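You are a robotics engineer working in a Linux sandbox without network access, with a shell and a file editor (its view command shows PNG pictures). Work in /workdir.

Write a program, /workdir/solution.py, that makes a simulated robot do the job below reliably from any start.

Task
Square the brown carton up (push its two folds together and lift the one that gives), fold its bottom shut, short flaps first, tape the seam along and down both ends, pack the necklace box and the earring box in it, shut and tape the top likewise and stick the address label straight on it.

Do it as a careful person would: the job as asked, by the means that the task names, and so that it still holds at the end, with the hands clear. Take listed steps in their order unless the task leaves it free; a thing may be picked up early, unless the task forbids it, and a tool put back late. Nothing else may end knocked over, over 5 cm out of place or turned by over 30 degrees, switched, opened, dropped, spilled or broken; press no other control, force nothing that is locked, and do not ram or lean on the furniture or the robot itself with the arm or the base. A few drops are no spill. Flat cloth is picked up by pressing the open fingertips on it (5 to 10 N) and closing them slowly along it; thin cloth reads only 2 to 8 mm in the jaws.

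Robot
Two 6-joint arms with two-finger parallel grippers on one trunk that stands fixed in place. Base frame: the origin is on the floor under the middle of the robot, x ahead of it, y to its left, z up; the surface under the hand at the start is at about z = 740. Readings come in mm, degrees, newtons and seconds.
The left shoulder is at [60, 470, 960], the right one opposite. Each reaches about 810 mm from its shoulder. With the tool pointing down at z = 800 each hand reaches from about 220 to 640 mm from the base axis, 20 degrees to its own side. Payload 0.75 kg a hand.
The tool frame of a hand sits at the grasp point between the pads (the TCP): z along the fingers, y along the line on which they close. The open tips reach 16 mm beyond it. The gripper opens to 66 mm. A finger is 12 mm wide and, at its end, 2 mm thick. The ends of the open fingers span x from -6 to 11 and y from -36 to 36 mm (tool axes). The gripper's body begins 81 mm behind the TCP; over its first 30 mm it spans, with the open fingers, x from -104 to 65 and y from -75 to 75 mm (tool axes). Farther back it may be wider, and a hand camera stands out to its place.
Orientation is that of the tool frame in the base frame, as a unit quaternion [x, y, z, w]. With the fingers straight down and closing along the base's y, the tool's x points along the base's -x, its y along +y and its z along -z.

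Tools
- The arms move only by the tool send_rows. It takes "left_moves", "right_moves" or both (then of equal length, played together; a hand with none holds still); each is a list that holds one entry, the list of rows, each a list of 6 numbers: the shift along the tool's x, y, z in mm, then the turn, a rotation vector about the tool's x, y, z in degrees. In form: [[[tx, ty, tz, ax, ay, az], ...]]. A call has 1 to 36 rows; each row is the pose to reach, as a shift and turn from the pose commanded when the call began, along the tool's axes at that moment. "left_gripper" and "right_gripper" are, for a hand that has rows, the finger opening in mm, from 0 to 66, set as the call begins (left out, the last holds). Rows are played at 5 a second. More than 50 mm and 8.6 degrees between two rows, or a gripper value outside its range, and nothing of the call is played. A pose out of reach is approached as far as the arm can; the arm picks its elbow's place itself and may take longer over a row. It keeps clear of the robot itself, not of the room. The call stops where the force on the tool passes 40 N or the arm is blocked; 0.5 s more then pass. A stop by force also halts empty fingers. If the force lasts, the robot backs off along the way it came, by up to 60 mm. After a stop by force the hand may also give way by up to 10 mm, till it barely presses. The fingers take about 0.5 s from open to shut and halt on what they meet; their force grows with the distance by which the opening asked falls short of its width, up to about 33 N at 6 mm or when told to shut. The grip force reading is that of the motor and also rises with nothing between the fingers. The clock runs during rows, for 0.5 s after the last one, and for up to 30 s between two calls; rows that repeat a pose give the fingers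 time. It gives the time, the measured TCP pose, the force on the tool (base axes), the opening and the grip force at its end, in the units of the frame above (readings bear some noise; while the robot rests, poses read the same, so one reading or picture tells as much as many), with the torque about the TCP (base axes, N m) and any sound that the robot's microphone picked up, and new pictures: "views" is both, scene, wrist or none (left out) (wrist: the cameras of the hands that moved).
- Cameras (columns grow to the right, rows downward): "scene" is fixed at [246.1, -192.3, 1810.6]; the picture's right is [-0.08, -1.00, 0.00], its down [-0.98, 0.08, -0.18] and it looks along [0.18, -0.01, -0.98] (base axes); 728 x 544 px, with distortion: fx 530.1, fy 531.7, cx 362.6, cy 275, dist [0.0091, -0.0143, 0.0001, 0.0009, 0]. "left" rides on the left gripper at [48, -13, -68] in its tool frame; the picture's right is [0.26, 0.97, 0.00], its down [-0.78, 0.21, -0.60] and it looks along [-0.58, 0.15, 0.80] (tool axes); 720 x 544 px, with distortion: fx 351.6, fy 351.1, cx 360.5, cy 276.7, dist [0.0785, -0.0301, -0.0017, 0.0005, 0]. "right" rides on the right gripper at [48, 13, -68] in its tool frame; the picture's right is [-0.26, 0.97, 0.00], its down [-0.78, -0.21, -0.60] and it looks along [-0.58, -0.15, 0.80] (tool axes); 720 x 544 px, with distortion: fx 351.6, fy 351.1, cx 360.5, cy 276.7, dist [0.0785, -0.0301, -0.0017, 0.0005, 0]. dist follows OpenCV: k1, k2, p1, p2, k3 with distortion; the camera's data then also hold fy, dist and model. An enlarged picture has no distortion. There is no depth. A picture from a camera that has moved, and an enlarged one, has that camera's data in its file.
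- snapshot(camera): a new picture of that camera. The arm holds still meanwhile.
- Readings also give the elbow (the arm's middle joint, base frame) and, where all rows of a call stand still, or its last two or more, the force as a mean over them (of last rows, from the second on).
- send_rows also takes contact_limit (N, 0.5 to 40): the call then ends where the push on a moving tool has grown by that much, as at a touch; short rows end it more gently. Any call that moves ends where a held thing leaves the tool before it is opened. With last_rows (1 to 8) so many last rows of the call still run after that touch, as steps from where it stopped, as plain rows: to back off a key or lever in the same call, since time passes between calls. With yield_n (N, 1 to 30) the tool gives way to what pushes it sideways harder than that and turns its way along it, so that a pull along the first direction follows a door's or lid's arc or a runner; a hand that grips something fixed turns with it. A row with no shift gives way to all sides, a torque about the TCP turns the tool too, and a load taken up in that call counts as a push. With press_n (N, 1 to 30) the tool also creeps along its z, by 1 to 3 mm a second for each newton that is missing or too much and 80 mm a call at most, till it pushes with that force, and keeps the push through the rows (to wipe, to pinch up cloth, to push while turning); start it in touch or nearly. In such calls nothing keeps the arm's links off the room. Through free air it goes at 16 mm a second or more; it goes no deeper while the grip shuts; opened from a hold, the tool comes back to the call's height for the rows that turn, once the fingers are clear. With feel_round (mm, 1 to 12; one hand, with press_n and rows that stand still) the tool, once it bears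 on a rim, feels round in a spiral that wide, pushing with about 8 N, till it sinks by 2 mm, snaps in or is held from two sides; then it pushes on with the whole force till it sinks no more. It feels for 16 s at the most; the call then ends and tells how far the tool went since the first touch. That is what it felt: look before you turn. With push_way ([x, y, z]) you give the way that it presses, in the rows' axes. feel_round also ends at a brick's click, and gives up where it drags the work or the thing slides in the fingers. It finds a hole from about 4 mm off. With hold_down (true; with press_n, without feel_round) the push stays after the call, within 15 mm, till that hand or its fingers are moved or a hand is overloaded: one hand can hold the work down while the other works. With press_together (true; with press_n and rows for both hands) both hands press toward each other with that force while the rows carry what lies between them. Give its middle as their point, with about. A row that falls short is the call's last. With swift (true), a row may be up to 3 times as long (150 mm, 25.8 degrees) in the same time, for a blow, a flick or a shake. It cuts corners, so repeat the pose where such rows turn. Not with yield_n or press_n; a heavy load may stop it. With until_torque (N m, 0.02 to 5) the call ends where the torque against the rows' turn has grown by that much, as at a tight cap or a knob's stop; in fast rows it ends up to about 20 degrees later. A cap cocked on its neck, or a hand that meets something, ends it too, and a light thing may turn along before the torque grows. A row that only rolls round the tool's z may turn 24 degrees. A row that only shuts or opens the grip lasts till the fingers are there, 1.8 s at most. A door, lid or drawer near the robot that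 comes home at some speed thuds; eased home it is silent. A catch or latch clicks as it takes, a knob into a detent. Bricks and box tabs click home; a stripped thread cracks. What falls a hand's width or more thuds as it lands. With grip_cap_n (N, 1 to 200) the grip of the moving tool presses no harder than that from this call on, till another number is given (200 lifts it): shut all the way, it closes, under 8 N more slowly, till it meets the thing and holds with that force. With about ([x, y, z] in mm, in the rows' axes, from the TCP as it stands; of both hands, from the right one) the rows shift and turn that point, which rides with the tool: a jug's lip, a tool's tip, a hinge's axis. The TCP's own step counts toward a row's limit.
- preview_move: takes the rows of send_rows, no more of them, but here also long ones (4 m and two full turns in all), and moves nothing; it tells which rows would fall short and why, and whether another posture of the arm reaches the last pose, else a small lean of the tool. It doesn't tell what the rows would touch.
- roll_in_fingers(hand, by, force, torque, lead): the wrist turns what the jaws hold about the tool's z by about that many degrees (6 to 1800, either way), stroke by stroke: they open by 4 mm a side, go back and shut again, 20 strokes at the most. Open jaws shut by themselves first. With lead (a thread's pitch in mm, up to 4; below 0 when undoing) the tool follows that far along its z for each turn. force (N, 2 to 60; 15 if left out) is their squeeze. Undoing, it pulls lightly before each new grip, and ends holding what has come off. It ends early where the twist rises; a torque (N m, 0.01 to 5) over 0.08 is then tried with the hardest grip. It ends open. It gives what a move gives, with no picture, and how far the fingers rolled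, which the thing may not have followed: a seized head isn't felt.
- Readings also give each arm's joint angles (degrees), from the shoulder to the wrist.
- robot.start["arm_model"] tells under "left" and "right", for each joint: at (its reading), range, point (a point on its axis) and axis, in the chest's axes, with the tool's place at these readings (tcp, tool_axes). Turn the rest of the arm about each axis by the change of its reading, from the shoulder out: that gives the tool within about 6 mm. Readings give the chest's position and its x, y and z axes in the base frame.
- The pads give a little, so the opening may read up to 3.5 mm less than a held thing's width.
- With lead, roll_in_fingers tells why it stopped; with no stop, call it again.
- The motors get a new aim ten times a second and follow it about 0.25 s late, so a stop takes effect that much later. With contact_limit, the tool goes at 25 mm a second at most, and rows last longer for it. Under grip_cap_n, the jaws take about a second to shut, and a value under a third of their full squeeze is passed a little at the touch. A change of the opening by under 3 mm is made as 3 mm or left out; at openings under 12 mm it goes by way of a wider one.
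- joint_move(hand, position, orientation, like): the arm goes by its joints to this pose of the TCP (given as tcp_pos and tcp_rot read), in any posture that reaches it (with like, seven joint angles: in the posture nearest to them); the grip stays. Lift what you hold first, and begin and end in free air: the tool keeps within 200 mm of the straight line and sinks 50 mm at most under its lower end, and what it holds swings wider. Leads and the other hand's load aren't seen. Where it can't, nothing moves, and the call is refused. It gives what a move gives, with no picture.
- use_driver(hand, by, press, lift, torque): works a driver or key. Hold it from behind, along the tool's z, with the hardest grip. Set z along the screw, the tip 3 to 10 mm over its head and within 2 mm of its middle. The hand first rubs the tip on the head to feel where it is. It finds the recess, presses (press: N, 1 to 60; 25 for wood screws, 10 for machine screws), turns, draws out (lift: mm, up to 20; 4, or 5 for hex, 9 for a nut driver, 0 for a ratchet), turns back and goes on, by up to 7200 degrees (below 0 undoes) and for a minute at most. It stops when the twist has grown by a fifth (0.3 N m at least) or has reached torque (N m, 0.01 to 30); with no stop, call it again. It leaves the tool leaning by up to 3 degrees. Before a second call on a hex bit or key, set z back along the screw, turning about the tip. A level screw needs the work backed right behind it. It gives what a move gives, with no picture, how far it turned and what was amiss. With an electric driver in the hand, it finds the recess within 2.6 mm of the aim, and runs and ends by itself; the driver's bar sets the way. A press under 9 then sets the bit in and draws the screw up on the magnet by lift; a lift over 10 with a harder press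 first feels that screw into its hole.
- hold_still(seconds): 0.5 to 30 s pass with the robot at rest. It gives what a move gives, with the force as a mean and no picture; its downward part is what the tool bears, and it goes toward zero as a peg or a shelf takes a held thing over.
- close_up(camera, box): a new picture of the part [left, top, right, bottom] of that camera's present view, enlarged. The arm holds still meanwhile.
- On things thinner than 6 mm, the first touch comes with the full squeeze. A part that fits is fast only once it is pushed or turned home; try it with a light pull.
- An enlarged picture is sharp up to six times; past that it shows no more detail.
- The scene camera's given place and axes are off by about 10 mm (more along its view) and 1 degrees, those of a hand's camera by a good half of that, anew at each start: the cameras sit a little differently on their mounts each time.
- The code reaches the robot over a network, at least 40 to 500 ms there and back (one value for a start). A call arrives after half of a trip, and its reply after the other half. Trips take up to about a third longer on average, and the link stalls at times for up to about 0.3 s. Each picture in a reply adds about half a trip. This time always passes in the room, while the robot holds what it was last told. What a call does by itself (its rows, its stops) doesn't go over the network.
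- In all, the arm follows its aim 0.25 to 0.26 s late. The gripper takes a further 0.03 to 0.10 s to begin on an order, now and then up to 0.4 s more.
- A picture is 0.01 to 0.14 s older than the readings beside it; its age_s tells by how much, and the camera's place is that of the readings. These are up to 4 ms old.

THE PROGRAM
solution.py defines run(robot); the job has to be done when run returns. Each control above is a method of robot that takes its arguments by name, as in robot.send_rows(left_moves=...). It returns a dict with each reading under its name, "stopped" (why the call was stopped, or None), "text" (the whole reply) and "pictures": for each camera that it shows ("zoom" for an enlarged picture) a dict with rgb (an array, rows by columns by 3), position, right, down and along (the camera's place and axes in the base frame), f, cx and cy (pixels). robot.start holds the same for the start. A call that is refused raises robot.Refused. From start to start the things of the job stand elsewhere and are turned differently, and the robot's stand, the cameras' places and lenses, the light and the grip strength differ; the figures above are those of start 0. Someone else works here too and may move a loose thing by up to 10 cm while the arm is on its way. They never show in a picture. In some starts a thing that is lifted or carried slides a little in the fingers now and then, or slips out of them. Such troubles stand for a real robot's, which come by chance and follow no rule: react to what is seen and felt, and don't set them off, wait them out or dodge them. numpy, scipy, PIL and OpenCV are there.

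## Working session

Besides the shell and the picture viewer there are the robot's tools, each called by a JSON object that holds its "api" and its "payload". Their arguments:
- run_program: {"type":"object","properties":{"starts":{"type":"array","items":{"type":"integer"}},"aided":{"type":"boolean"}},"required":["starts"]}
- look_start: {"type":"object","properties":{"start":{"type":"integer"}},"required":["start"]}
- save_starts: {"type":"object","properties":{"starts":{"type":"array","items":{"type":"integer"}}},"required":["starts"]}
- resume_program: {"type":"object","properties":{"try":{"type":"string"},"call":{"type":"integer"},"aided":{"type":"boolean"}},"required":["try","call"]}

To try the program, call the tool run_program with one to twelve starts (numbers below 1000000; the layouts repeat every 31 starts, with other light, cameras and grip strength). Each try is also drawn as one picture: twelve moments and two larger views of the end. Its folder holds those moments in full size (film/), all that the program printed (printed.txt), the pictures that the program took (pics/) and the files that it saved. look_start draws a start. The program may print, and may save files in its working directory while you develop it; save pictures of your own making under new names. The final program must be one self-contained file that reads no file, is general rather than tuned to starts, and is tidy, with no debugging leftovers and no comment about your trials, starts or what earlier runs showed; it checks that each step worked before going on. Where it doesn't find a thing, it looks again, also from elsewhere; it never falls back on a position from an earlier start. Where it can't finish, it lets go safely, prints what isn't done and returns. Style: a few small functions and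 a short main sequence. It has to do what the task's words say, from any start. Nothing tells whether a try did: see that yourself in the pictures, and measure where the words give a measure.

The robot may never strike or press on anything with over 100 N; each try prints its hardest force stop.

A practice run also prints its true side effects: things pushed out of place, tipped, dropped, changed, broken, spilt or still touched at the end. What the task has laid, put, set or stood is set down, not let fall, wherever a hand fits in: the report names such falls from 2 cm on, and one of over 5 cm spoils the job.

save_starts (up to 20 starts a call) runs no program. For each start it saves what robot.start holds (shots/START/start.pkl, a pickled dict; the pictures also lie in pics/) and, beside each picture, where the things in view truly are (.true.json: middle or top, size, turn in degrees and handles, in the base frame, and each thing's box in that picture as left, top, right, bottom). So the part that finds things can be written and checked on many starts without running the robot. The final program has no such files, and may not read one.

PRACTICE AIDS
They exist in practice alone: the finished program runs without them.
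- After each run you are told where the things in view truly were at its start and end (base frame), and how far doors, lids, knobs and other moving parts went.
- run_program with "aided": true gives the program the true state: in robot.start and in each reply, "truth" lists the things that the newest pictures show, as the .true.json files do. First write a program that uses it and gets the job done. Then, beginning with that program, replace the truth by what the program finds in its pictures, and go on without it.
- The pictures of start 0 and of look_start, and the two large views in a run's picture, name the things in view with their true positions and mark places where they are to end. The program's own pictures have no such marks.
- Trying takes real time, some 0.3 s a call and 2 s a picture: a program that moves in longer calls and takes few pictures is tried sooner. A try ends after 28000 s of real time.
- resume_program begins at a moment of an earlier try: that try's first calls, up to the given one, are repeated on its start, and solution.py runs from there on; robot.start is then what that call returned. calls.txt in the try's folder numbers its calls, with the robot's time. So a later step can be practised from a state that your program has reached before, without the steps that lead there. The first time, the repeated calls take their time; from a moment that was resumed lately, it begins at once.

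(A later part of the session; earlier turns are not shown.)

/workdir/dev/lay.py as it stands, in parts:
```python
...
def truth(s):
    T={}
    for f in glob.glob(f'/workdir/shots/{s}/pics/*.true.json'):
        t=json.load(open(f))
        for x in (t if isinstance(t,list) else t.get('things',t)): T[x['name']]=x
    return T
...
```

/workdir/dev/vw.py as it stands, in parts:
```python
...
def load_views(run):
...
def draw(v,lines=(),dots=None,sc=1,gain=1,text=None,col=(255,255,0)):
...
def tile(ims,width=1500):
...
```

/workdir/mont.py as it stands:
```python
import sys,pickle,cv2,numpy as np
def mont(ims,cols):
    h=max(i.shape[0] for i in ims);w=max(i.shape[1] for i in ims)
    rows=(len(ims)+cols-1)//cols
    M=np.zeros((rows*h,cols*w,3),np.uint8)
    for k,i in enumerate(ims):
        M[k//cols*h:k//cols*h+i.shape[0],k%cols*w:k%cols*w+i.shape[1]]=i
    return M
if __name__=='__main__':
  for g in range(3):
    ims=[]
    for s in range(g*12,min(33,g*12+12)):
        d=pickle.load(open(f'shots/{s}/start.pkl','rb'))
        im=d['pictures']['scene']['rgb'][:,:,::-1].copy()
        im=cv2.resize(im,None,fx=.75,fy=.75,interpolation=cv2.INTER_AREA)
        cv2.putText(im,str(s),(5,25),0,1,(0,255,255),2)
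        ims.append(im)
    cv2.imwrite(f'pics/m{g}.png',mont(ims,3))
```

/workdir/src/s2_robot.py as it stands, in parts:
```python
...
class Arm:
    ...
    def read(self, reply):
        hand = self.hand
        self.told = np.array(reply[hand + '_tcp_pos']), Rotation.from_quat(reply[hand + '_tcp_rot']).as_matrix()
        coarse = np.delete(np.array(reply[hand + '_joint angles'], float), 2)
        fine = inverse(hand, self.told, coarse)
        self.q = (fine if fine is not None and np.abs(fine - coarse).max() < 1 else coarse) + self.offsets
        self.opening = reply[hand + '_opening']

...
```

{"api": "run_program", "payload": {"starts": [7,13,5,0,11,21,9,2], "aided": true}}

```text
start 7: the program ran to its end; ended at 1559 s after 630 calls; force stops 0; side effects: necklace box was dropped, not set down; necklace box was let fall 5 cm into its place; picture: runs/090_start7/film.png
truly, at the start (base frame, mm): brown carton middle [415.0, -60.0, 742.0], turned -89.0 degrees; necklace box middle [366.0, 119.0, 755.0], turned -120.0 degrees; brown carton inside top [371.0, -61.0, 818.0], turned -89.0 degrees; earring box middle [341.0, 282.0, 757.0], turned -69.0 degrees; address label middle [501.0, 226.0, 815.0], turned -122.0 degrees; label feeder middle [533.0, 206.0, 777.0], turned -122.0 degrees; brown carton left bottom flap middle [330.0, -32.0, 748.0], turned to 0.0 degrees (shut 90.0, open 0.0); brown carton front bottom flap middle [327.0, -62.0, 742.0], turned to 0.0 degrees (shut 90.0, open 0.0); brown carton left wall middle [415.0, -30.0, 748.0], turned to 2.0 degrees (shut 90.0, open 0.0); brown carton back bottom flap middle [330.0, -212.0, 751.0], turned to 0.0 degrees (shut 90.0, open 0.0); brown carton back wall middle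 [419.0, -210.0, 751.0], turned to 178.0 degrees (shut 90.0, open 0.0); brown carton left top flap middle [500.0, -28.0, 748.0], turned to 0.0 degrees (shut 90.0, open 0.0); brown carton front top flap middle [504.0, -58.0, 742.0], turned to 0.0 degrees (shut 90.0, open 0.0); brown carton back top flap middle [508.0, -208.0, 751.0], turned to 0.0 degrees (shut 90.0, open 0.0); duster middle [336.0, 502.0, 760.0], its own corners [[322.0, 521.0, 741.0], [285.0, 430.0, 746.0], [390.0, 440.0, 741.0], [392.0, 612.0, 741.0]], 18% lying open
truly, at the end (base frame, mm): brown carton middle [452.0, 16.0, 792.0], turned -49.0 degrees; necklace box middle [292.0, 196.0, 755.0], turned -90.0 degrees; brown carton inside top [394.0, -34.0, 748.0], turned -49.0 degrees; earring box middle [341.0, 282.0, 757.0], turned -69.0 degrees; address label middle [501.0, 226.0, 815.0], turned -122.0 degrees; brown carton left top flap middle [325.0, 45.0, 877.0], turned to -0.0 degrees (shut 90.0, open 0.0); brown carton left wall middle [325.0, 45.0, 792.0], turned to 88.0 degrees (shut 90.0, open 0.0); brown carton left bottom flap middle [351.0, 17.0, 747.0], turned to 91.4 degrees (shut 90.0, open 0.0); brown carton front top flap middle [459.0, 22.0, 880.0], turned to -14.0 degrees (shut 90.0, open 0.0); label feeder middle [533.0, 206.0, 777.0], turned -122.0 degrees; brown carton front bottom flap middle [423.0, -9.0, 742.0], turned to 90.3 degrees (shut 90.0, open 0.0); brown carton back bottom flap middle [367.0, -63.0, 742.0], turned to 90.4 degrees (shut 90.0, open 0.0); brown carton back wall middle [338.0, -88.0, 792.0], turned to 92.0 degrees (shut 90.0, open 0.0); brown carton back top flap middle [331.0, -95.0, 880.0], turned to -14.8 degrees (shut 90.0, open 0.0); duster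 middle [336.0, 502.0, 760.0], its own corners [[322.0, 521.0, 741.0], [285.0, 430.0, 746.0], [390.0, 440.0, 741.0], [392.0, 612.0, 741.0]], 18% lying open; brown carton right bottom flap middle [439.0, -89.0, 749.0], turned to 95.5 degrees (shut 90.0, open 0.0)
truly, parts that move: brown carton left bottom flap turns from 90 (shut) to 0 (open) degrees: 0 at the start, 0 to 158 on the way, 91.4 at the end; brown carton front bottom flap turns from 90 (shut) to 0 (open) degrees: 0 at the start, -2.2 to 90.4 on the way, 90.3 at the end; brown carton left wall turns from 90 (shut) to 0 (open) degrees: 2 at the start, 2 to 135 on the way, 88 at the end; brown carton back bottom flap turns from 90 (shut) to 0 (open) degrees: 0 at the start, -3.2 to 90.6 on the way, 90.4 at the end; brown carton back wall turns from 90 (shut) to 0 (open) degrees: 178 at the start, 45 to 178 on the way, 92 at the end; brown carton left top flap turns from 90 (shut) to 0 (open) degrees: 0 at the start, 0 to 0 on the way, -0 at the end; brown carton front top flap turns from 90 (shut) to 0 (open) degrees: 0 at the start, -33.7 to 4.6 on the way, -14 at the end; brown carton back top flap turns from 90 (shut) to 0 (open) degrees: 0 at the start, -37.7 to 2.3 on the way, -14.8 at the end
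  STOP 493s call 190 stopped in row 2 (right hand): the held thing left the tool; the commanded pose is now the
  STOP 535s call 205 stopped in row 2 (right hand): the held thing left the tool; the commanded pose is now the
  call 311 ['shut_and_tape']
Trying again: a part of the seam has no tape.
  call 523 ['pack_boxes', 'pack_item']
Trying again: the necklace box is not seen in the carton.
  call 585 ['pack_boxes', 'pack_item', 'pick_item', 'engage']
Trying again: the necklace box does not keep still.
  call 627 ['pack_boxes', 'pack_item', 'pick_item', 'engage']
FAILED 5 pack the two boxes Trouble('the necklace box does not keep still')
calls 630 robot s 1555 real s 4073 cpu 407 MB 592

start 13: the program ran to its end; ended at 1179 s after 518 calls; force stops 0; side effects: none; picture: runs/090_start13/film.png
truly, at the start (base frame, mm): brown carton middle [427.0, -158.0, 742.0], turned -87.0 degrees; necklace box middle [468.0, 36.0, 755.0], turned 142.0 degrees; brown carton inside top [382.0, -160.0, 818.0], turned -87.0 degrees; earring box middle [361.0, 168.0, 757.0], turned 55.0 degrees; address label middle [573.0, 146.0, 815.0], turned -88.0 degrees; brown carton left bottom flap middle [340.0, -132.0, 748.0], turned to 0.0 degrees (shut 90.0, open 0.0); brown carton front bottom flap middle [338.0, -163.0, 742.0], turned to 0.0 degrees (shut 90.0, open 0.0); brown carton left wall middle [425.0, -128.0, 748.0], turned to 2.0 degrees (shut 90.0, open 0.0); label feeder middle [611.0, 147.0, 777.0], turned -88.0 degrees; brown carton back bottom flap middle [345.0, -312.0, 751.0], turned to 0.0 degrees (shut 90.0, open 0.0); brown carton back wall middle [434.0, -308.0, 751.0], turned to 178.0 degrees (shut 90.0, open 0.0); brown carton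 left top flap middle [510.0, -124.0, 748.0], turned to 0.0 degrees (shut 90.0, open 0.0); duster middle [436.0, 402.0, 760.0], its own corners [[422.0, 421.0, 741.0], [385.0, 330.0, 746.0], [490.0, 340.0, 741.0], [492.0, 512.0, 741.0]], 18% lying open; brown carton front top flap middle [515.0, -154.0, 742.0], turned to 0.0 degrees (shut 90.0, open 0.0); brown carton back top flap middle [523.0, -304.0, 751.0], turned to 0.0 degrees (shut 90.0, open 0.0)
truly, at the end (base frame, mm): brown carton middle [306.0, -100.0, 866.0], turned -84.0 degrees; necklace box middle [316.0, 192.0, 755.0], turned -180.0 degrees; brown carton inside top [382.0, -92.0, 911.0], turned -84.0 degrees; earring box middle [419.0, 205.0, 757.0], turned 89.0 degrees; address label middle [573.0, 146.0, 815.0], turned -88.0 degrees; brown carton right bottom flap middle [390.0, -163.0, 909.0], turned to 96.8 degrees (shut 90.0, open 0.0); brown carton right wall middle [393.0, -201.0, 866.0], turned to 88.2 degrees (shut 90.0, open 0.0); brown carton front bottom flap middle [344.0, -96.0, 917.0], turned to 90.4 degrees (shut 90.0, open 0.0); brown carton back bottom flap middle [421.0, -93.0, 917.0], turned to 90.4 degrees (shut 90.0, open 0.0)
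truly, parts that move: brown carton left bottom flap turns from 90 (shut) to 0 (open) degrees: 0 at the start, 0 to 156.5 on the way, 94.8 at the end; brown carton front bottom flap turns from 90 (shut) to 0 (open) degrees: 0 at the start, -2.3 to 90.6 on the way, 90.4 at the end; brown carton left wall turns from 90 (shut) to 0 (open) degrees: 2 at the start, 2 to 135 on the way, 88.2 at the end; brown carton back bottom flap turns from 90 (shut) to 0 (open) degrees: 0 at the start, -3.8 to 90.6 on the way, 90.4 at the end; brown carton back wall turns from 90 (shut) to 0 (open) degrees: 178 at the start, 45 to 178 on the way, 91.8 at the end; brown carton left top flap turns from 90 (shut) to 0 (open) degrees: 0 at the start, 0 to 0 on the way, 0 at the end; brown carton front top flap turns from 90 (shut) to 0 (open) degrees: 0 at the start, 0 to 8.1 on the way, 1.1 at the end; brown carton back top flap turns from 90 (shut) to 0 (open) degrees: 0 at the start, -4 to 2.1 on the way, 1.1 at the end
  call 355 ['turn_carton', 'bring_carton']
Trying again: slide shut did not work.
  call 435 ['turn_carton', 'bring_carton']
Trying again: slide shut did not work.
  call 515 ['turn_carton', 'bring_carton']
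FAILED 4 turn the carton over Trouble('slide shut did not work')
calls 518 robot s 1172 real s 3305 cpu 322 MB 437

start 5: the program ran to its end; ended at 1683 s after 624 calls; force stops 0; side effects: none; picture: runs/090_start5/film.png
truly, at the start (base frame, mm): brown carton middle [398.0, -178.0, 742.0], turned -6.0 degrees; necklace box middle [366.0, 75.0, 755.0], turned -66.0 degrees; brown carton inside top [394.0, -222.0, 818.0], turned -6.0 degrees; earring box middle [459.0, 254.0, 757.0], turned 141.0 degrees; address label middle [482.0, 121.0, 815.0], turned -94.0 degrees; brown carton left wall middle [368.0, -175.0, 748.0], turned to 2.0 degrees (shut 90.0, open 0.0); brown carton left bottom flap middle [360.0, -259.0, 748.0], turned to 0.0 degrees (shut 90.0, open 0.0); brown carton left top flap middle [377.0, -90.0, 748.0], turned to 0.0 degrees (shut 90.0, open 0.0); brown carton front bottom flap middle [389.0, -266.0, 742.0], turned to 0.0 degrees (shut 90.0, open 0.0); brown carton front top flap middle [408.0, -89.0, 742.0], turned to 0.0 degrees (shut 90.0, open 0.0); label feeder middle [520.0, 118.0, 777.0], turned -94.0 degrees; brown carton back wall middle [547.0, -193.0, 751.0], turned to 178.0 degrees (shut 90.0, open 0.0); brown carton back bottom flap middle [538.0, -282.0, 751.0], turned to 0.0 degrees (shut 90.0, open 0.0); brown carton back top flap middle [557.0, -105.0, 751.0], turned to 0.0 degrees (shut 90.0, open 0.0); duster middle [386.0, 452.0, 760.0], its own corners [[372.0, 471.0, 741.0], [335.0, 380.0, 746.0], [440.0, 390.0, 741.0], [442.0, 562.0, 741.0]], 18% lying open
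truly, at the end (base frame, mm): brown carton middle [381.0, -214.0, 866.0], turned -84.0 degrees; necklace box middle [345.0, 256.0, 755.0], turned 180.0 degrees; brown carton inside top [457.0, -207.0, 911.0], turned -84.0 degrees; earring box middle [459.0, 254.0, 757.0], turned 141.0 degrees; address label middle [482.0, 121.0, 815.0], turned -94.0 degrees; brown carton front bottom flap middle [419.0, -210.0, 917.0], turned to 90.4 degrees (shut 90.0, open 0.0); brown carton right bottom flap middle [465.0, -278.0, 908.0], turned to 97.5 degrees (shut 90.0, open 0.0); brown carton right wall middle [468.0, -316.0, 866.0], turned to 87.9 degrees (shut 90.0, open 0.0); brown carton back bottom flap middle [496.0, -208.0, 917.0], turned to 90.4 degrees (shut 90.0, open 0.0); brown carton left bottom flap middle [449.0, -141.0, 909.0], turned to 97.1 degrees (shut 90.0, open 0.0)
truly, parts that move: brown carton left wall turns from 90 (shut) to 0 (open) degrees: 2 at the start, 2 to 135 on the way, 87.9 at the end; brown carton left bottom flap turns from 90 (shut) to 0 (open) degrees: 0 at the start, 0 to 160.5 on the way, 97.1 at the end; brown carton left top flap turns from 90 (shut) to 0 (open) degrees: 0 at the start, 0 to 5.1 on the way, 1.1 at the end; brown carton front bottom flap turns from 90 (shut) to 0 (open) degrees: 0 at the start, -2.2 to 90.6 on the way, 90.4 at the end; brown carton front top flap turns from 90 (shut) to 0 (open) degrees: 0 at the start, 0 to 4.7 on the way, 1 at the end; brown carton back wall turns from 90 (shut) to 0 (open) degrees: 178 at the start, 45 to 178 on the way, 92.1 at the end; brown carton back bottom flap turns from 90 (shut) to 0 (open) degrees: 0 at the start, -4.1 to 90.6 on the way, 90.4 at the end; brown carton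 back top flap turns from 90 (shut) to 0 (open) degrees: 0 at the start, -2.2 to 1.9 on the way, 1.1 at the end
  call 200 ['square_carton']
Trying again: square up did not work.
  call 467 ['turn_carton', 'bring_carton']
Trying again: slide shut did not work.
  call 544 ['turn_carton', 'bring_carton']
Trying again: slide shut did not work.
  call 621 ['turn_carton', 'bring_carton']
FAILED 4 turn the carton over Trouble('slide shut did not work')
calls 624 robot s 1672 real s 4153 cpu 407 MB 442

start 0: the program ran to its end; ended at 1136 s after 431 calls; force stops 0; side effects: none; picture: runs/090_start0/film.png
truly, at the start (base frame, mm): brown carton middle [374.0, -156.0, 742.0], turned -81.0 degrees; necklace box middle [393.0, 24.0, 755.0], turned 120.0 degrees; brown carton inside top [330.0, -163.0, 818.0], turned -81.0 degrees; earring box middle [369.0, 173.0, 757.0], turned 145.0 degrees; address label middle [564.0, 72.0, 815.0], turned -60.0 degrees; brown carton left bottom flap middle [285.0, -140.0, 748.0], turned to 0.0 degrees (shut 90.0, open 0.0); brown carton left wall middle [369.0, -126.0, 748.0], turned to 2.0 degrees (shut 90.0, open 0.0); brown carton front bottom flap middle [286.0, -170.0, 742.0], turned to 0.0 degrees (shut 90.0, open 0.0); brown carton left top flap middle [453.0, -113.0, 748.0], turned to 0.0 degrees (shut 90.0, open 0.0); brown carton front top flap middle [461.0, -142.0, 742.0], turned to 0.0 degrees (shut 90.0, open 0.0); brown carton back bottom flap middle [310.0, -318.0, 751.0], turned to 0.0 degrees (shut 90.0, open 0.0); brown carton back wall middle [398.0, -304.0, 751.0], turned to 178.0 degrees (shut 90.0, open 0.0); brown carton back top flap middle [485.0, -290.0, 751.0], turned to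 0.0 degrees (shut 90.0, open 0.0); label feeder middle [597.0, 91.0, 777.0], turned -60.0 degrees; duster middle [386.0, 402.0, 760.0], its own corners [[372.0, 421.0, 741.0], [335.0, 330.0, 746.0], [440.0, 340.0, 741.0], [442.0, 512.0, 741.0]], 18% lying open
truly, at the end (base frame, mm): brown carton middle [651.0, -456.0, 866.0], turned 14.0 degrees; necklace box middle [461.0, 199.0, 755.0], turned 46.0 degrees; brown carton inside top [632.0, -382.0, 911.0], turned 14.0 degrees; earring box middle [338.0, 214.0, 757.0], turned 91.0 degrees; address label middle [564.0, 72.0, 815.0], turned -60.0 degrees; brown carton left bottom flap middle [568.0, -399.0, 908.0], turned to 97.1 degrees (shut 90.0, open 0.0); brown carton left wall middle [531.0, -407.0, 866.0], turned to 88.0 degrees (shut 90.0, open 0.0)
truly, parts that move: brown carton left bottom flap turns from 90 (shut) to 0 (open) degrees: 0 at the start, 0 to 160.3 on the way, 97.1 at the end; brown carton left wall turns from 90 (shut) to 0 (open) degrees: 2 at the start, 2 to 135 on the way, 88 at the end; brown carton front bottom flap turns from 90 (shut) to 0 (open) degrees: 0 at the start, -2.2 to 90.6 on the way, 90.4 at the end; brown carton left top flap turns from 90 (shut) to 0 (open) degrees: 0 at the start, 0 to 5.3 on the way, 1.5 at the end; brown carton front top flap turns from 90 (shut) to 0 (open) degrees: 0 at the start, 0 to 5.7 on the way, 0.7 at the end; brown carton back bottom flap turns from 90 (shut) to 0 (open) degrees: 0 at the start, -4.1 to 90.6 on the way, 90.4 at the end; brown carton back wall turns from 90 (shut) to 0 (open) degrees: 178 at the start, 45 to 178 on the way, 92 at the end; brown carton back top flap turns from 90 (shut) to 0 (open) degrees: 0 at the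 start, -1.7 to 1.9 on the way, 0.3 at the end
  call 107 ['make_room', 'clear_the_way', 'pick_item']
Trying again: the necklace box is not between the fingers.
  call 363 ['roll', 'roll', 'go', 'follow']
Trying again: the right hand does not reach [ 293.   32. 1160.].
  call 401 ['release_gun', 'leave', '_logged_measure', 'measure']
Trying again: the tape gun is not seen.
  call 428 ['engage', 'planner', '_logged_plan', '__init__']
FAILED 3 fold and tape the bottom NoWay('the left hand has no room to work')
calls 431 robot s 1044 real s 3326 cpu 496 MB 684

start 11: the program ran to its end; ended at 904 s after 376 calls; force stops 0; side effects: carton back bottom is still touched; tape gun is still touched; picture: runs/090_start11/film.png
truly, at the start (base frame, mm): brown carton middle [473.0, -54.0, 742.0], turned -85.0 degrees; necklace box middle [465.0, 184.0, 755.0], turned 28.0 degrees; brown carton inside top [429.0, -58.0, 818.0], turned -85.0 degrees; earring box middle [421.0, 330.0, 757.0], turned 130.0 degrees; address label middle [647.0, 123.0, 815.0], turned -95.0 degrees; brown carton left bottom flap middle [386.0, -32.0, 748.0], turned to 0.0 degrees (shut 90.0, open 0.0); brown carton front bottom flap middle [385.0, -62.0, 742.0], turned to 0.0 degrees (shut 90.0, open 0.0); brown carton back bottom flap middle [399.0, -211.0, 751.0], turned to 0.0 degrees (shut 90.0, open 0.0); brown carton left wall middle [470.0, -24.0, 748.0], turned to 2.0 degrees (shut 90.0, open 0.0); brown carton back wall middle [487.0, -203.0, 751.0], turned to 178.0 degrees (shut 90.0, open 0.0); brown carton left top flap middle [555.0, -16.0, 748.0], turned to 0.0 degrees (shut 90.0, open 0.0); brown carton front top flap middle [562.0, -46.0, 742.0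], turned to 0.0 degrees (shut 90.0, open 0.0); brown carton back top flap middle [576.0, -195.0, 751.0], turned to 0.0 degrees (shut 90.0, open 0.0)
truly, at the end (base frame, mm): brown carton middle [346.0, -129.0, 866.0], turned -51.0 degrees; necklace box middle [483.0, 284.0, 755.0], turned 135.0 degrees; brown carton inside top [406.0, -81.0, 911.0], turned -51.0 degrees; earring box middle [421.0, 330.0, 757.0], turned 130.0 degrees; address label middle [647.0, 123.0, 815.0], turned -95.0 degrees; brown carton back bottom flap middle [440.0, -62.0, 917.0], turned to 90.3 degrees (shut 90.0, open 0.0); brown carton left bottom flap middle [364.0, -31.0, 913.0], turned to 90.1 degrees (shut 90.0, open 0.0); brown carton front bottom flap middle [376.0, -105.0, 917.0], turned to 90.3 degrees (shut 90.0, open 0.0); brown carton back wall middle [470.0, -38.0, 866.0], turned to 92.5 degrees (shut 90.0, open 0.0); brown carton right bottom flap middle [452.0, -136.0, 913.0], turned to 90.7 degrees (shut 90.0, open 0.0); brown carton left wall middle [341.0, 0.0, 866.0], turned to 87.5 degrees (shut 90.0, open 0.0); red tape gun middle [306.0, 46.0, 1009.0], turned 165.0 degrees; brown carton right wall middle [475.0, -167.0, 866.0], turned to 87.5 degrees (shut 90.0, open 0.0); brown carton back top flap middle [470.0, -38.0, 778.0], turned to -0.1 degrees (shut 90.0, open 0.0); brown carton left top flap middle [341.0, 0.0, 782.0], turned to 0.0 degrees (shut 90.0, open 0.0); brown carton right top flap middle [475.0, -167.0, 782.0], turned to -0.0 degrees (shut 90.0, open 0.0)
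truly, parts that move: brown carton left bottom flap turns from 90 (shut) to 0 (open) degrees: 0 at the start, 0 to 154.8 on the way, 90.1 at the end; brown carton front bottom flap turns from 90 (shut) to 0 (open) degrees: 0 at the start, -2.2 to 90.3 on the way, 90.3 at the end; brown carton back bottom flap turns from 90 (shut) to 0 (open) degrees: 0 at the start, -3.4 to 90.3 on the way, 90.3 at the end; brown carton left wall turns from 90 (shut) to 0 (open) degrees: 2 at the start, 2 to 135 on the way, 87.5 at the end; brown carton back wall turns from 90 (shut) to 0 (open) degrees: 178 at the start, 45 to 178 on the way, 92.5 at the end; brown carton left top flap turns from 90 (shut) to 0 (open) degrees: 0 at the start, 0 to 0 on the way, 0 at the end; brown carton front top flap turns from 90 (shut) to 0 (open) degrees: 0 at the start, -0.2 to 3.4 on the way, 0.4 at the end; brown carton back top flap turns from 90 (shut) to 0 (open) degrees: 0 at the start, -0.2 to 1.9 on the way, -0.1 at the end
  STOP 433s call 178 stopped in row 2 (right hand): the held thing left the tool; the commanded pose is now the
  STOP 473s call 193 stopped in row 2 (right hand): the held thing left the tool; the commanded pose is now the
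  call 259 ['shut_and_tape', 'tape_near_half', 'see_gun_seat', 'see_gun_seat']
Trying again: the tape gun is not seen in the hand.
  STOP 749s call 303 stopped in row 16 (right hand): the held thing left the tool; the commanded pose is now th
  call 305 ['take_gun', 'go', 'follow', 'play']
Trying again: stopped in row 16 (right hand): the held thing left the tool.
  call 373 ['roll', 'roll', 'go', 'follow']
FAILED 3 fold and tape the bottom NoWay('the right hand does not reach [ 317.   35. 1153.]')
calls 376 robot s 903 real s 2649 cpu 237 MB 396

start 21: the program ran to its end; ended at 1848 s after 628 calls; force stops 0; side effects: none; picture: runs/090_start21/film.png
truly, at the start (base frame, mm): brown carton middle [447.0, -250.0, 742.0], turned -85.0 degrees; necklace box middle [397.0, -26.0, 755.0], turned 73.0 degrees; brown carton inside top [403.0, -254.0, 818.0], turned -85.0 degrees; earring box middle [521.0, 131.0, 757.0], turned 166.0 degrees; address label middle [522.0, -11.0, 815.0], turned -103.0 degrees; brown carton left bottom flap middle [360.0, -228.0, 748.0], turned to 0.0 degrees (shut 90.0, open 0.0); brown carton front bottom flap middle [359.0, -258.0, 742.0], turned to 0.0 degrees (shut 90.0, open 0.0); brown carton left wall middle [445.0, -220.0, 748.0], turned to 2.0 degrees (shut 90.0, open 0.0); brown carton back bottom flap middle [373.0, -407.0, 751.0], turned to 0.0 degrees (shut 90.0, open 0.0); brown carton back wall middle [462.0, -399.0, 751.0], turned to 178.0 degrees (shut 90.0, open 0.0); brown carton left top flap middle [529.0, -212.0, 748.0], turned to 0.0 degrees (shut 90.0, open 0.0); brown carton front top flap middle [536.0, -241.0, 742.0], turned to 0.0 degrees (shut 90.0, open 0.0); label feeder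 middle [559.0, -19.0, 777.0], turned -103.0 degrees; brown carton back top flap middle [550.0, -391.0, 751.0], turned to 0.0 degrees (shut 90.0, open 0.0)
truly, at the end (base frame, mm): brown carton middle [354.0, -213.0, 866.0], turned -84.0 degrees; necklace box middle [393.0, 150.0, 755.0], turned 45.0 degrees; brown carton inside top [431.0, -205.0, 911.0], turned -84.0 degrees; earring box middle [521.0, 131.0, 757.0], turned 166.0 degrees; address label middle [522.0, -11.0, 815.0], turned -103.0 degrees; brown carton front bottom flap middle [392.0, -209.0, 917.0], turned to 90.3 degrees (shut 90.0, open 0.0); brown carton right bottom flap middle [440.0, -275.0, 909.0], turned to 96.4 degrees (shut 90.0, open 0.0); brown carton right wall middle [443.0, -313.0, 866.0], turned to 88.1 degrees (shut 90.0, open 0.0); brown carton back bottom flap middle [470.0, -205.0, 917.0], turned to 90.3 degrees (shut 90.0, open 0.0); brown carton left bottom flap middle [422.0, -139.0, 910.0], turned to 95.4 degrees (shut 90.0, open 0.0)
truly, parts that move: brown carton left bottom flap turns from 90 (shut) to 0 (open) degrees: 0 at the start, 0 to 157.4 on the way, 95.4 at the end; brown carton front bottom flap turns from 90 (shut) to 0 (open) degrees: 0 at the start, -2.3 to 90.6 on the way, 90.3 at the end; brown carton left wall turns from 90 (shut) to 0 (open) degrees: 2 at the start, 2 to 135 on the way, 88.1 at the end; brown carton back bottom flap turns from 90 (shut) to 0 (open) degrees: 0 at the start, -3.9 to 90.5 on the way, 90.3 at the end; brown carton back wall turns from 90 (shut) to 0 (open) degrees: 178 at the start, 45 to 178 on the way, 91.9 at the end; brown carton left top flap turns from 90 (shut) to 0 (open) degrees: 0 at the start, 0 to 0 on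 the way, 0 at the end; brown carton front top flap turns from 90 (shut) to 0 (open) degrees: 0 at the start, 0 to 5.7 on the way, 1.1 at the end; brown carton back top flap turns from 90 (shut) to 0 (open) degrees: 0 at the start, -1.9 to 1.6 on the way, 1.1 at the end
  call 201 ['square_carton']
Trying again: square up did not work.
  STOP 886s call 297 stopped in row 2 (right hand): the held thing left the tool; the commanded pose is now the
  call 478 ['turn_carton', 'bring_carton']
Trying again: slide shut did not work.
  call 556 ['turn_carton', 'bring_carton']
Trying again: slide shut did not work.
  call 625 ['turn_carton', 'bring_carton']
FAILED 4 turn the carton over Trouble('slide shut did not work')
calls 628 robot s 1840 real s 4273 cpu 419 MB 444

start 9: the program ran to its end; ended at 1313 s after 478 calls; force stops 0; side effects: earring box broken; picture: runs/090_start9/film.png
truly, at the start (base frame, mm): brown carton middle [569.0, -182.0, 742.0], turned -143.0 degrees; necklace box middle [382.0, 223.0, 755.0], turned 133.0 degrees; brown carton inside top [542.0, -147.0, 818.0], turned -143.0 degrees; earring box middle [421.0, 62.0, 757.0], turned -75.0 degrees; address label middle [602.0, 90.0, 815.0], turned -97.0 degrees; brown carton back bottom flap middle [395.0, -200.0, 751.0], turned to 0.0 degrees (shut 90.0, open 0.0); brown carton right bottom flap middle [374.0, -221.0, 744.0], turned to -0.0 degrees (shut 90.0, open 0.0); brown carton back wall middle [448.0, -272.0, 751.0], turned to 178.0 degrees (shut 90.0, open 0.0); brown carton back top flap middle [501.0, -343.0, 751.0], turned to 0.0 degrees (shut 90.0, open 0.0); brown carton front bottom flap middle [516.0, -111.0, 742.0], turned to 0.0 degrees (shut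 90.0, open 0.0); brown carton left bottom flap middle [542.0, -96.0, 748.0], turned to 0.0 degrees (shut 90.0, open 0.0); brown carton left wall middle [593.0, -165.0, 748.0], turned to 2.0 degrees (shut 90.0, open 0.0); brown carton front top flap middle [622.0, -254.0, 742.0], turned to 0.0 degrees (shut 90.0, open 0.0); brown carton left top flap middle [643.0, -233.0, 748.0], turned to 0.0 degrees (shut 90.0, open 0.0); label feeder middle [640.0, 85.0, 777.0], turned -97.0 degrees; duster middle [436.0, 402.0, 760.0], its own corners [[422.0, 421.0, 741.0], [385.0, 330.0, 746.0], [490.0, 340.0, 741.0], [492.0, 512.0, 741.0]], 18% lying open
truly, at the end (base frame, mm): brown carton middle [329.0, -128.0, 866.0], turned -47.0 degrees; necklace box middle [415.0, 210.0, 755.0], turned 90.0 degrees; brown carton inside top [386.0, -76.0, 911.0], turned -47.0 degrees; earring box middle [535.0, 210.0, 757.0], turned -90.0 degrees; address label middle [602.0, 90.0, 815.0], turned -97.0 degrees; brown carton front bottom flap middle [358.0, -102.0, 917.0], turned to 90.6 degrees (shut 90.0, open 0.0); brown carton right bottom flap middle [434.0, -127.0, 907.0], turned to 98.7 degrees (shut 90.0, open 0.0)
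truly, parts that move: brown carton back bottom flap turns from 90 (shut) to 0 (open) degrees: 0 at the start, -4.2 to 90.8 on the way, 90.7 at the end; brown carton right bottom flap turns from 90 (shut) to 0 (open) degrees: -0 at the start, -0 to 162 on the way, 98.7 at the end; brown carton back wall turns from 90 (shut) to 0 (open) degrees: 178 at the start, 45 to 178 on the way, 90.9 at the end; brown carton back top flap turns from 90 (shut) to 0 (open) degrees: 0 at the start, -2.5 to 1.6 on the way, 0.7 at the end; brown carton front bottom flap turns from 90 (shut) to 0 (open) degrees: 0 at the start, -2.3 to 90.6 on the way, 90.6 at the end; brown carton left bottom flap turns from 90 (shut) to 0 (open) degrees: 0 at the start, 0 to 158.1 on the way, 96 at the end; brown carton left wall turns from 90 (shut) to 0 (open) degrees: 2 at the start, 2 to 135 on the way, 89.1 at the end; brown carton front top flap turns from 90 (shut) to 0 (open) degrees: 0 at the start, 0 to 6.2 on the way, 1.9 at the end
  STOP 578s call 211 stopped in row 2 (right hand): the held thing left the tool; the commanded pose is now the
  call 325 ['shut_and_tape']
Trying again: a part of the seam has no tape.
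  call 370 ['roll', 'roll', 'go', 'follow']
Trying again: the right hand does not reach [ 582. -260. 1129.].
  call 475 ['shut_and_tape']
FAILED 3 fold and tape the bottom Trouble('a part of the seam has no tape')
calls 478 robot s 1303 real s 3709 cpu 274 MB 410

start 2: the program ran to its end; ended at 1107 s after 427 calls; force stops 0; side effects: carton back bottom is still touched; carton front bottom is still touched; tape gun is still touched; picture: runs/090_start2/film.png
truly, at the start (base frame, mm): brown carton middle [422.0, -101.0, 742.0], turned -68.0 degrees; necklace box middle [459.0, 116.0, 755.0], turned -53.0 degrees; brown carton inside top [380.0, -117.0, 818.0], turned -68.0 degrees; earring box middle [323.0, 170.0, 757.0], turned 135.0 degrees; address label middle [605.0, 146.0, 815.0], turned -63.0 degrees; brown carton left bottom flap middle [331.0, -104.0, 748.0], turned to 0.0 degrees (shut 90.0, open 0.0); brown carton front bottom flap middle [339.0, -134.0, 742.0], turned to 0.0 degrees (shut 90.0, open 0.0); brown carton back bottom flap middle [394.0, -273.0, 751.0], turned to 0.0 degrees (shut 90.0, open 0.0); brown carton left wall middle [410.0, -73.0, 748.0], turned to 2.0 degrees (shut 90.0, open 0.0); brown carton back wall middle [476.0, -241.0, 751.0], turned to 178.0 degrees (shut 90.0, open 0.0); brown carton left top flap middle [489.0, -42.0, 748.0], turned to 0.0 degrees (shut 90.0, open 0.0); brown carton front top flap middle [504.0, -69.0, 742.0], turned to 0.0 degrees (shut 90.0, open 0.0); brown carton back top flap middle [559.0, -208.0, 751.0], turned to 0.0 degrees (shut 90.0, open 0.0)
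truly, at the end (base frame, mm): brown carton middle [341.0, -139.0, 866.0], turned -47.0 degrees; necklace box middle [338.0, 269.0, 755.0], turned -90.0 degrees; brown carton inside top [397.0, -86.0, 911.0], turned -47.0 degrees; earring box middle [323.0, 170.0, 757.0], turned 135.0 degrees; address label middle [605.0, 146.0, 815.0], turned -63.0 degrees; brown carton left bottom flap middle [350.0, -39.0, 908.0], turned to 97.4 degrees (shut 90.0, open 0.0); brown carton left wall middle [326.0, -10.0, 866.0], turned to 87.6 degrees (shut 90.0, open 0.0); brown carton front bottom flap middle [368.0, -113.0, 917.0], turned to 90.5 degrees (shut 90.0, open 0.0); brown carton back bottom flap middle [429.0, -64.0, 917.0], turned to 90.5 degrees (shut 90.0, open 0.0); red tape gun middle [531.0, -230.0, 1041.0], turned 132.0 degrees; brown carton back wall middle [457.0, -38.0, 866.0], turned to 92.4 degrees (shut 90.0, open 0.0); brown carton right bottom flap middle [447.0, -138.0, 908.0], turned to 98.3 degrees (shut 90.0, open 0.0); brown carton back top flap middle [456.0, -39.0, 778.0], turned to 1.2 degrees (shut 90.0, open 0.0); brown carton right wall middle [472.0, -167.0, 866.0], turned to 87.6 degrees (shut 90.0, open 0.0); brown carton right top flap middle [472.0, -167.0, 782.0], turned to 0.0 degrees (shut 90.0, open 0.0); carton leaflet middle [772.0, -199.0, 873.0], turned -86.0 degrees
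truly, parts that move: brown carton left bottom flap turns from 90 (shut) to 0 (open) degrees: 0 at the start, 0 to 160.9 on the way, 97.4 at the end; brown carton front bottom flap turns from 90 (shut) to 0 (open) degrees: 0 at the start, -2.4 to 90.5 on the way, 90.5 at the end; brown carton back bottom flap turns from 90 (shut) to 0 (open) degrees: 0 at the start, -4.3 to 90.6 on the way, 90.5 at the end; brown carton left wall turns from 90 (shut) to 0 (open) degrees: 2 at the start, 2 to 135 on the way, 87.6 at the end; brown carton back wall turns from 90 (shut) to 0 (open) degrees: 178 at the start, 45 to 178 on the way, 92.4 at the end; brown carton left top flap turns from 90 (shut) to 0 (open) degrees: 0 at the start, 0 to 0 on the way, -0 at the end; brown carton front top flap turns from 90 (shut) to 0 (open) degrees: 0 at the start, -0.3 to 1.4 on the way, 0.1 at the end; brown carton back top flap turns from 90 (shut) to 0 (open) degrees: 0 at the start, 0 to 3.3 on the way, 1.2 at the end
  STOP 465s call 175 stopped in row 2 (right hand): the held thing left the tool; the commanded pose is now the
  STOP 506s call 190 stopped in row 2 (right hand): the held thing left the tool; the commanded pose is now the
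  call 255 ['tape_near_half', 'engage', '_logged_measure', 'measure']
Trying again: the carton is not seen.
  call 359 ['shut_and_tape']
Trying again: a part of the seam has no tape.
  call 424 ['roll', 'roll', 'go', 'follow']
FAILED 3 fold and tape the bottom NoWay('the right hand does not reach [ 604. -323. 1092.]')
calls 427 robot s 1106 real s 3173 cpu 262 MB 399
```

```bash
cd /workdir && cat > lg <<'E'
#!/bin/sh
# ./lg RUN FROMCALL TOCALL [grep -v pattern]
awk -v a=$2 -v b=$3 '$1>=a && $1<=b' /workdir/runs/$1/log.txt | grep -v "${4:-   plan }" | sed -e 's/  */ /g' -e 's/\[ /[/g' -e 's/\. / /g' -e 's/\.\]/]/g' -e 's/\.0\b//g' -e 's/, /,/g' -e 's/ shear [0-9]*\/None//' -e 's/tilt 90 //' -e 's/engage</e</; s/leave</l</; s/ carton / /' -e 's/^\([0-9]*\) [0-9]*s/\1/' | cut -c1-${W:-150}
E
chmod +x lg; ./lg 090_start7 225 630
```

```text
228 F29 e<hold_flaps [402 -80 -50] q0.64 s1.5 rls err [0.3 -0.8 -0.5] yaw 0.2 shear 90/87.7 flaps [105,45,96,90]/[99,43,92,90]
235 F30 l<hold_flaps [397 -77 -50] q0.71 s2.3 rls err [-4.4 2.4 -0.5] yaw 0.2 shear 90/87.7 flaps [90,92,90,90]/[99,90,92,90]
235 GRIP_GUN
238 F31 e<grip_gun tape g [431 -570 3] q0.69 s1 rs err [-12 -1.4 1.6]
253 seat [15.7 -0 -0.8] turn -6.4 q0.54 s0.8 err in gun [4.6 0.7 2.3] truth 143 95 [932,1267]
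255 F33 tape_far_half<shut_and_tape [397 -77 -50] q0.65 s1 ls err [-4.3 2.4 -0.5] yaw 0.3 shear 90/87.6 flaps [90,92,87,90]/[99,90,92,90]
256 roll (102,64.25) rips 3 e [-3.8 -2.3 -1.6]
258 roll (120.5,46) rips 1 e [-5.7 -3.4 0.4]
259 roll (122.5,2) rips 2 e [-2.8 -1.1 1.1]
264 F34 l<tape_far_half [396 -72 -50] q0.65 s1.9 ls err [-3.2 1.5 -0.5] yaw 0 flaps [93,92,130,90]/[99,90,92,90]
264 TAPE_NEAR_HALF
267 F35 e<tape_near_half [396 -72 -50] q0.54 s1.3 ls err [-4.1 2.5 -0.5] yaw -0 shear 90/87.6 flaps [93,92,130,90]/[99,90,92,90]
275 seat [7.1 -0 -6.7] turn -16.4 q0.30 s0.3 err in gun [-6.9 4.9 -5.8] truth 6 88 [856,1169]
276 roll (-120.5,4) rips 0 e [4.6 0.8 -0.3]
277 roll (-122.5,46) rips 0 e [-0.5 -0.3 -0 ]
279 roll (-120.5,4) rips 0 e [7.7 -0.1 -0.6]
280 roll (-122.5,46) rips 1 e [-0.3 -0.2 0.3]
282 roll (-120.5,4) rips 0 e [10.1 0.1 -1.5]
283 roll (-122.5,46) rips 0 e [1 0.2 0.6]
289 F37 tape_near_half<shut_and_tape [394 -68 -50] q0.65 s1.4 ls err [-3.7 1.8 -0.5] yaw -0.3 shear 90/87.9 flaps [93,92,130,90]/[99,91,93,90]
295 roll (30,64.25) rips 1 e [-3.7 -4.5 7.3]
296 PUT_GUN_DOWN
306 F38 l<release_gun tape g [459 -558 3] q0.79 s1.3 ls no truth
309 F39 shut_and_tape [393 -68 -50] q0.63 s2.9 rls err [-2 0.6 -0.5] yaw -0 flaps [93,92,130,90]/[99,-,-,90]
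309 BARE_ENDS
310 taped None [48 0 52.2] False view 121
311 taped None [-48 0 52.2] False view 122
311 TROUBLE Trouble('a part of the seam has no tape') ['shut_and_tape:2098']
314 views 123 {'brown carton': ([336,-118,866],-50,90),'necklace box': ([294,195,755],-89,0),'earring box': ([341,282,757],-69,0)}
314 RECOVER
319 F40 recover [393 -68 -50] q0.65 s2.9 rls err [-2 0.6 -0.5] yaw -0 flaps [93,92,130,90]/[99,-,-,90]
321 F41 recover tape g [460 -559 4] q0.80 s1.3 ls no truth
323 F42 recover neckla [291 195 0] q0.91 s1.7 rs err [-3.4 -0.4 -0.5]
325 F43 recover earrin [338 282 21] q0.85 s1.7 rs err [-3.2 -0.2 0.3]
325 SLIDE_SHUT
331 F44 e<clasp [393 -68 -50] q0.60 s1.4 rls err [-3.9 2.5 -0.5] yaw -0.1 shear 90/87.9 flaps [93,92,130,90]/[99,90,92,90]
344 F45 l<slide_shut [396 -81 -47] q0.65 s2.9 rls err [-2.5 0.4 -0.5] yaw -0.1 flaps [93,92,130,90]/[99,-,-,90]
344 BARE_ENDS
345 taped None [48 0 52.2] False view 141
346 taped None [-48 0 52.2] False view 142
346 TAPE_FAR_HALF
346 HOLD_FLAPS
350 F46 e<hold_flaps [396 -81 -47] q0.65 s2.6 rls err [-4.2 2.1 -0.5] yaw -0.1 shear 90/87.9 flaps [93,92,130,90]/[99,90,92,90]
355 F47 l<hold_flaps [395 -81 -47] q0.67 s2.3 rls err [-4.6 2.2 -0.8] yaw 0.1 shear 90/87.9 flaps [90,92,90,84]/[99,90,92,90]
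355 GRIP_GUN
358 F48 e<grip_gun tape g [454 -562 5] q0.66 s1.1 rs err [-13 -1.9 1.7]
370 seat [16.1 0 -4 ] turn -8.3 q0.52 s0.8 err in gun [4.8 -0.2 2.3] truth 150 97 [933,1268]
372 F50 tape_far_half<shut_and_tape [395 -81 -47] q0.65 s1 ls err [-5 1.4 -1.2] yaw 0.1 shear 90/87.9 flaps [90,92,87,84]/[99,90,92,90]
373 roll (102,64.25) rips 3 e [-2.9 -1 -0.9]
375 roll (120.5,46) rips 1 e [-4.7 -2.8 -0 ]
376 roll (122.5,2) rips 2 e [-4.2 -0.5 0 ]
381 F51 l<tape_far_half [393 -78 -48] q0.58 s1.9 ls err [-3 1.5 -0.5] yaw -0.1 flaps [90,92,87,90]/[99,90,92,90]
381 TAPE_NEAR_HALF
384 F52 e<tape_near_half [392 -79 -48] q0.58 s1.3 ls err [-5.5 1.2 -0.5] yaw -0.1 shear 90/87.9 flaps [90,92,90,92]/[99,90,92,90]
391 seat [22.1 0 -10.5] turn -5.6 q0.37 s0.3 err in gun [3 5.5 -3.7] truth 4 88 [852,1164]
392 roll (-120.5,4) rips 1 e [3.1 -0.5 -1.5]
393 roll (-122.5,46) rips 2 e [-0.7 0.5 -0.7]
398 F54 tape_near_half<shut_and_tape [390 -74 -48] q0.64 s1.3 ls err [-3.9 2 -0.5] yaw -0.3 shear 90/88 flaps [90,92,90,86]/[99,91,93,90]
401 roll (30,64.25) rips 4 e [-1.9 -3 0.1]
402 PUT_GUN_DOWN
412 F55 l<release_gun tape g [454 -560 4] q0.75 s1.3 ls no truth
415 F56 shut_and_tape [390 -74 -48] q0.57 s2.9 rls err [-2.2 0.8 -0.5] yaw -0.3 flaps [90,92,130,92]/[99,-,-,90]
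415 BARE_ENDS
416 taped None [48 0 52.2] True view 168
417 taped None [-48 0 52.2] True view 169
419 taped right [108.5 0 28 ] True view 170
421 taped left [-108.5 0 28 ] True view 171
421 == 4 turn the over
421 SLIDE_SHUT
427 F57 e<clasp [389 -74 -48] q0.59 s1.4 rls err [-4.6 2.4 -0.5] yaw -0.1 shear 90/88 flaps [90,92,130,92]/[99,91,93,90]
440 F58 l<slide_shut [421 -100 -84] q0.56 s2.8 rls err [-2.6 1.3 -0.5] yaw 0.5 flaps [90,92,130,92]/[98,90,-,90]
440 TURN_OVER
447 F59 e<clasp [420 -102 -84] q0.56 s2.2 rls err [-4.2 1.3 -0.5] yaw -0.1 shear 90/88 flaps [90,92,130,89]/[98,90,92,90]
462 F60 l<turn_over [422 -95 -84] q0.66 s2.9 rls err [-3.7 -0.3 0.2] yaw -0.1 flaps [-3,0,0,3]/[0,-,-,1]
462 == 5 pack the two boxes
462 CARRY
466 F61 e<move_by_flap [422 -95 -84] q0.58 s1.5 rls err [-4.4 2.4 0.2] yaw 0.5 shear 90/88 flaps [-3,0,0,3]/[0,1,0,1]
479 F62 l<move_by_flap [398 -42 -49] q0.69 s2.8 rls err [0.2 -4.4 0.2] yaw 0.3 flaps [0,0,0,3]/[-,-,0,1]
479 SPREAD_LONG_FLAPS
484 F63 e<spread_long_flaps [396 -42 -47] q0.64 s1.1 rls err [-4.6 -2.2 0.2] yaw 1.9 shear 90/88 flaps [0,0,0,3]/[0,1,0,1]
492 F64 l<spread_long_flaps [408 -27 -48] q0.73 s2.9 rls err [-2 0.4 0.2] yaw 0.7 flaps [0,-15,0,-15]/[-,-,0,-15]
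492 PICK_ITEM necklace box
496 F65 e<pick_item neckla [290 196 0] q0.94 s1.9 rls err [-3.8 1 -1 ]
509 F66 e<pack_item [408 -30 -49] q0.68 s1.6 rls err [-2.4 -1.6 0.2] yaw 0.1 shear 90/88 flaps [0,-15,-3,-15]/[0,-14,0,-15]
520 F67 is_packed<is_packed [410 -28 -49] q0.70 s2.9 rls err [1 -2 0.2] yaw -0.1 flaps [0,-15,-3,-15]/[-,-,0,-15]
523 packed necklace box False (array([-246.7,57.5,-37.2]),np.float64(49.13655695111839),0)
523 TROUBLE Lost('the necklace box is not seen in the carton') ['pack_boxes:2112','pack_item:1467']
526 views 208 {'brown carton': ([467,24,792],-49,90),'necklace box': ([292,196,755],-90,0),'earring box': ([341,282,757],-69,0)}
526 RECOVER
531 F68 recover [410 -28 -49] q0.70 s2.9 rls err [1.1 -2 0.2] yaw -0.2 flaps [0,-15,-3,-15]/[-,-,0,-15]
531 MOVED necklace box [408.1 -29.6 -48.9] [292,196,755] -90 0
533 F69 recover tape g [454 -560 3] q0.82 s1.1 ls no truth
536 F70 is_packed<is_packed [409 -28 -49] q0.70 s2.9 rls err [-0.3 -1.6 0.2] yaw 0.3 flaps [0,-15,-3,-15]/[-,-,0,-15]
539 packed necklace box False (array([-245.7,59.9,-37.2]),np.float64(48.71948764955266),0)
545 F72 recover neckla [383 -117 -49] q0.25 s0.4 rlsrls err [91.1 -313.4 -49.4]
550 F74 search<recover neckla [288 196 -180] q0.95 s1.7 rs err [-3.9 0 0.4]
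553 F75 is_packed<is_packed [409 -29 -49] q0.71 s2.8 rls err [-0.3 -2.1 0.2] yaw 0.2 flaps [0,-15,-3,-15]/[-,-,0,-15]
556 packed earring box False (array([-278.5,153.6,-35.2]),np.float64(69.77636073612979),0)
558 F76 recover earrin [338 282 20] q0.89 s1.9 rs err [-3.2 0.1 -0.6]
558 CARRY
562 F77 e<move_by_flap [410 -30 -49] q0.63 s1.9 rls err [-0.1 -2.3 0.2] yaw 0.3 shear 90/88 flaps [3,-15,-3,-15]/[0,-14,0,-15]
573 F78 l<move_by_flap [392 -36 -48] q0.73 s2.9 rls err [-2.9 -1 0.2] yaw 0.7 flaps [0,-15,0,-15]/[-,-,0,-15]
573 PICK_ITEM necklace box
577 F79 e<pick_item neckla [288 197 179] q0.91 s1.8 rls err [-4.3 0.6 -0.6]
581 F80 e<pick_item neckla [288 197 -180] q0.90 s1.8 rls err [-4 0.5 0 ]
585 F81 e<pick_item neckla [288 196 180] q0.91 s1.9 rls err [-4.1 0.5 -0.4]
585 TROUBLE Trouble('the necklace box does not keep still') ['pack_boxes:2112','pack_item:1445','pick_item:1387','engage:1275']
588 views 256 {'brown carton': ([452,16,792],-49,90),'necklace box': ([292,196,755],-90,0),'earring box': ([341,282,757],-69,0)}
588 RECOVER
597 F82 recover [392 -36 -48] q0.72 s2.9 rls err [-2.9 -0.6 0.2] yaw 0.7 flaps [0,-15,0,-15]/[-,-,0,-15]
599 F83 recover tape g [455 -557 4] q0.68 s1.2 ls no truth
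602 F84 is_packed<is_packed [392 -36 -48] q0.72 s2.9 rls err [-3.1 -1 0.2] yaw 0.7 flaps [0,-15,0,-15]/[-,-,0,-15]
605 packed necklace box False (array([-239.5,79.8,-37.2]),np.float64(48.346007921222565),0)
607 F85 recover neckla [288 196 -180] q0.93 s1.6 rs err [-4.1 -0.3 0.1]
610 F86 is_packed<is_packed [392 -36 -48] q0.73 s2.9 rls err [-2.9 -0.8 0.2] yaw 0.7 flaps [0,-15,0,-15]/[-,-,0,-15]
613 packed earring box False (array([-271.2,173.3,-35.2]),np.float64(69.34600792122257),0)
615 F87 recover earrin [338 282 21] q0.92 s1.4 rs err [-3.2 0.1 0.3]
615 PICK_ITEM necklace box
619 F88 e<pick_item neckla [288 197 180] q0.92 s1.9 rls err [-4.1 0.7 -0.4]
623 F89 e<pick_item neckla [288 197 -180] q0.91 s1.9 rls err [-4.1 0.7 0.1]
627 F90 e<pick_item neckla [288 197 180] q0.95 s1.9 rls err [-4.1 1.1 -0.4]
627 TROUBLE Trouble('the necklace box does not keep still') ['pack_boxes:2112','pack_item:1445','pick_item:1387','engage:1275']
630 views 289 {'brown carton': ([452,16,792],-49,90),'necklace box': ([292,196,755],-90,0),'earring box': ([341,282,757],-69,0)}
```

```bash
cd /workdir && sed -n 494,521p runs/090_start7/calls.txt | tr '\n' ';' | cut -c1-900; grep -n "plan" runs/090_start7/log.txt | awk '$2>1200' | grep -E "pack|pick" | head -5; cat > /tmp/a.py <<'E'
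exec(open('/workdir/dev/vw.py').read())
V=load_views('090_start7')
ims=[draw(v,sc=.6,gain=1.2,text=f'{v.call} {v.camera}') for v in V if 494<=v.call<=520]
tile(ims)
for v in V:
    if 494<=v.call<=520: print(v.call,v.camera,v.arms['left'][1],v.truth.get('necklace box',{}).get('centre'))
E
python3 /tmp/a.py
```

```text
494 1331.0 s close_up;495 1331.4 s close_up;496 1331.8 s close_up;497 1335.2 s send_rows;498 1336.4 s send_rows;499 1337.5 s send_rows;500 1338.7 s send_rows;501 1340.3 s send_rows;502 1341.7 s send_rows;503 1343.3 s send_rows;504 1345.3 s send_rows;505 1348.5 s send_rows;506 1350.5 s send_rows;507 1350.7 s close_up;508 1351.1 s close_up;509 1351.5 s close_up;510 1357.0 s send_rows;511 1358.2 s send_rows;512 1359.3 s send_rows;513 1360.5 s send_rows;514 1364.5 s send_rows;515 1366.3 s send_rows;516 1371.1 s send_rows;517 1375.5 s send_rows;518 1375.8 s close_up;519 1376.2 s close_up;520 1376.5 s close_up;521 1380.6 s close_up;
14:76 202s     plan pick_item l 20 (0,16)
159:492 1321s     plan pick_item l 14 (0,16)
161:503 1343s     plan pack_item l -2 ()
183:573 1477s     plan pick_item l 12 (180,16)
185:577 1487s     plan pick_item l 11 (180,16)
494 right 66.0 [294.0, 195.0, 755.0]
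495 left 66.0 [294.0, 195.0, 755.0]
496 scene 66.0 [294.0, 195.0, 755.0]
507 right 50.1 [292.0, 196.0, 755.0]
508 left 50.1 [292.0, 196.0, 755.0]
509 scene 50.1 [292.0, 196.0, 755.0]
518 right 60.3 [292.0, 196.0, 755.0]
519 left 60.3 [292.0, 196.0, 755.0]
520 scene 60.3 [292.0, 196.0, 755.0]
```

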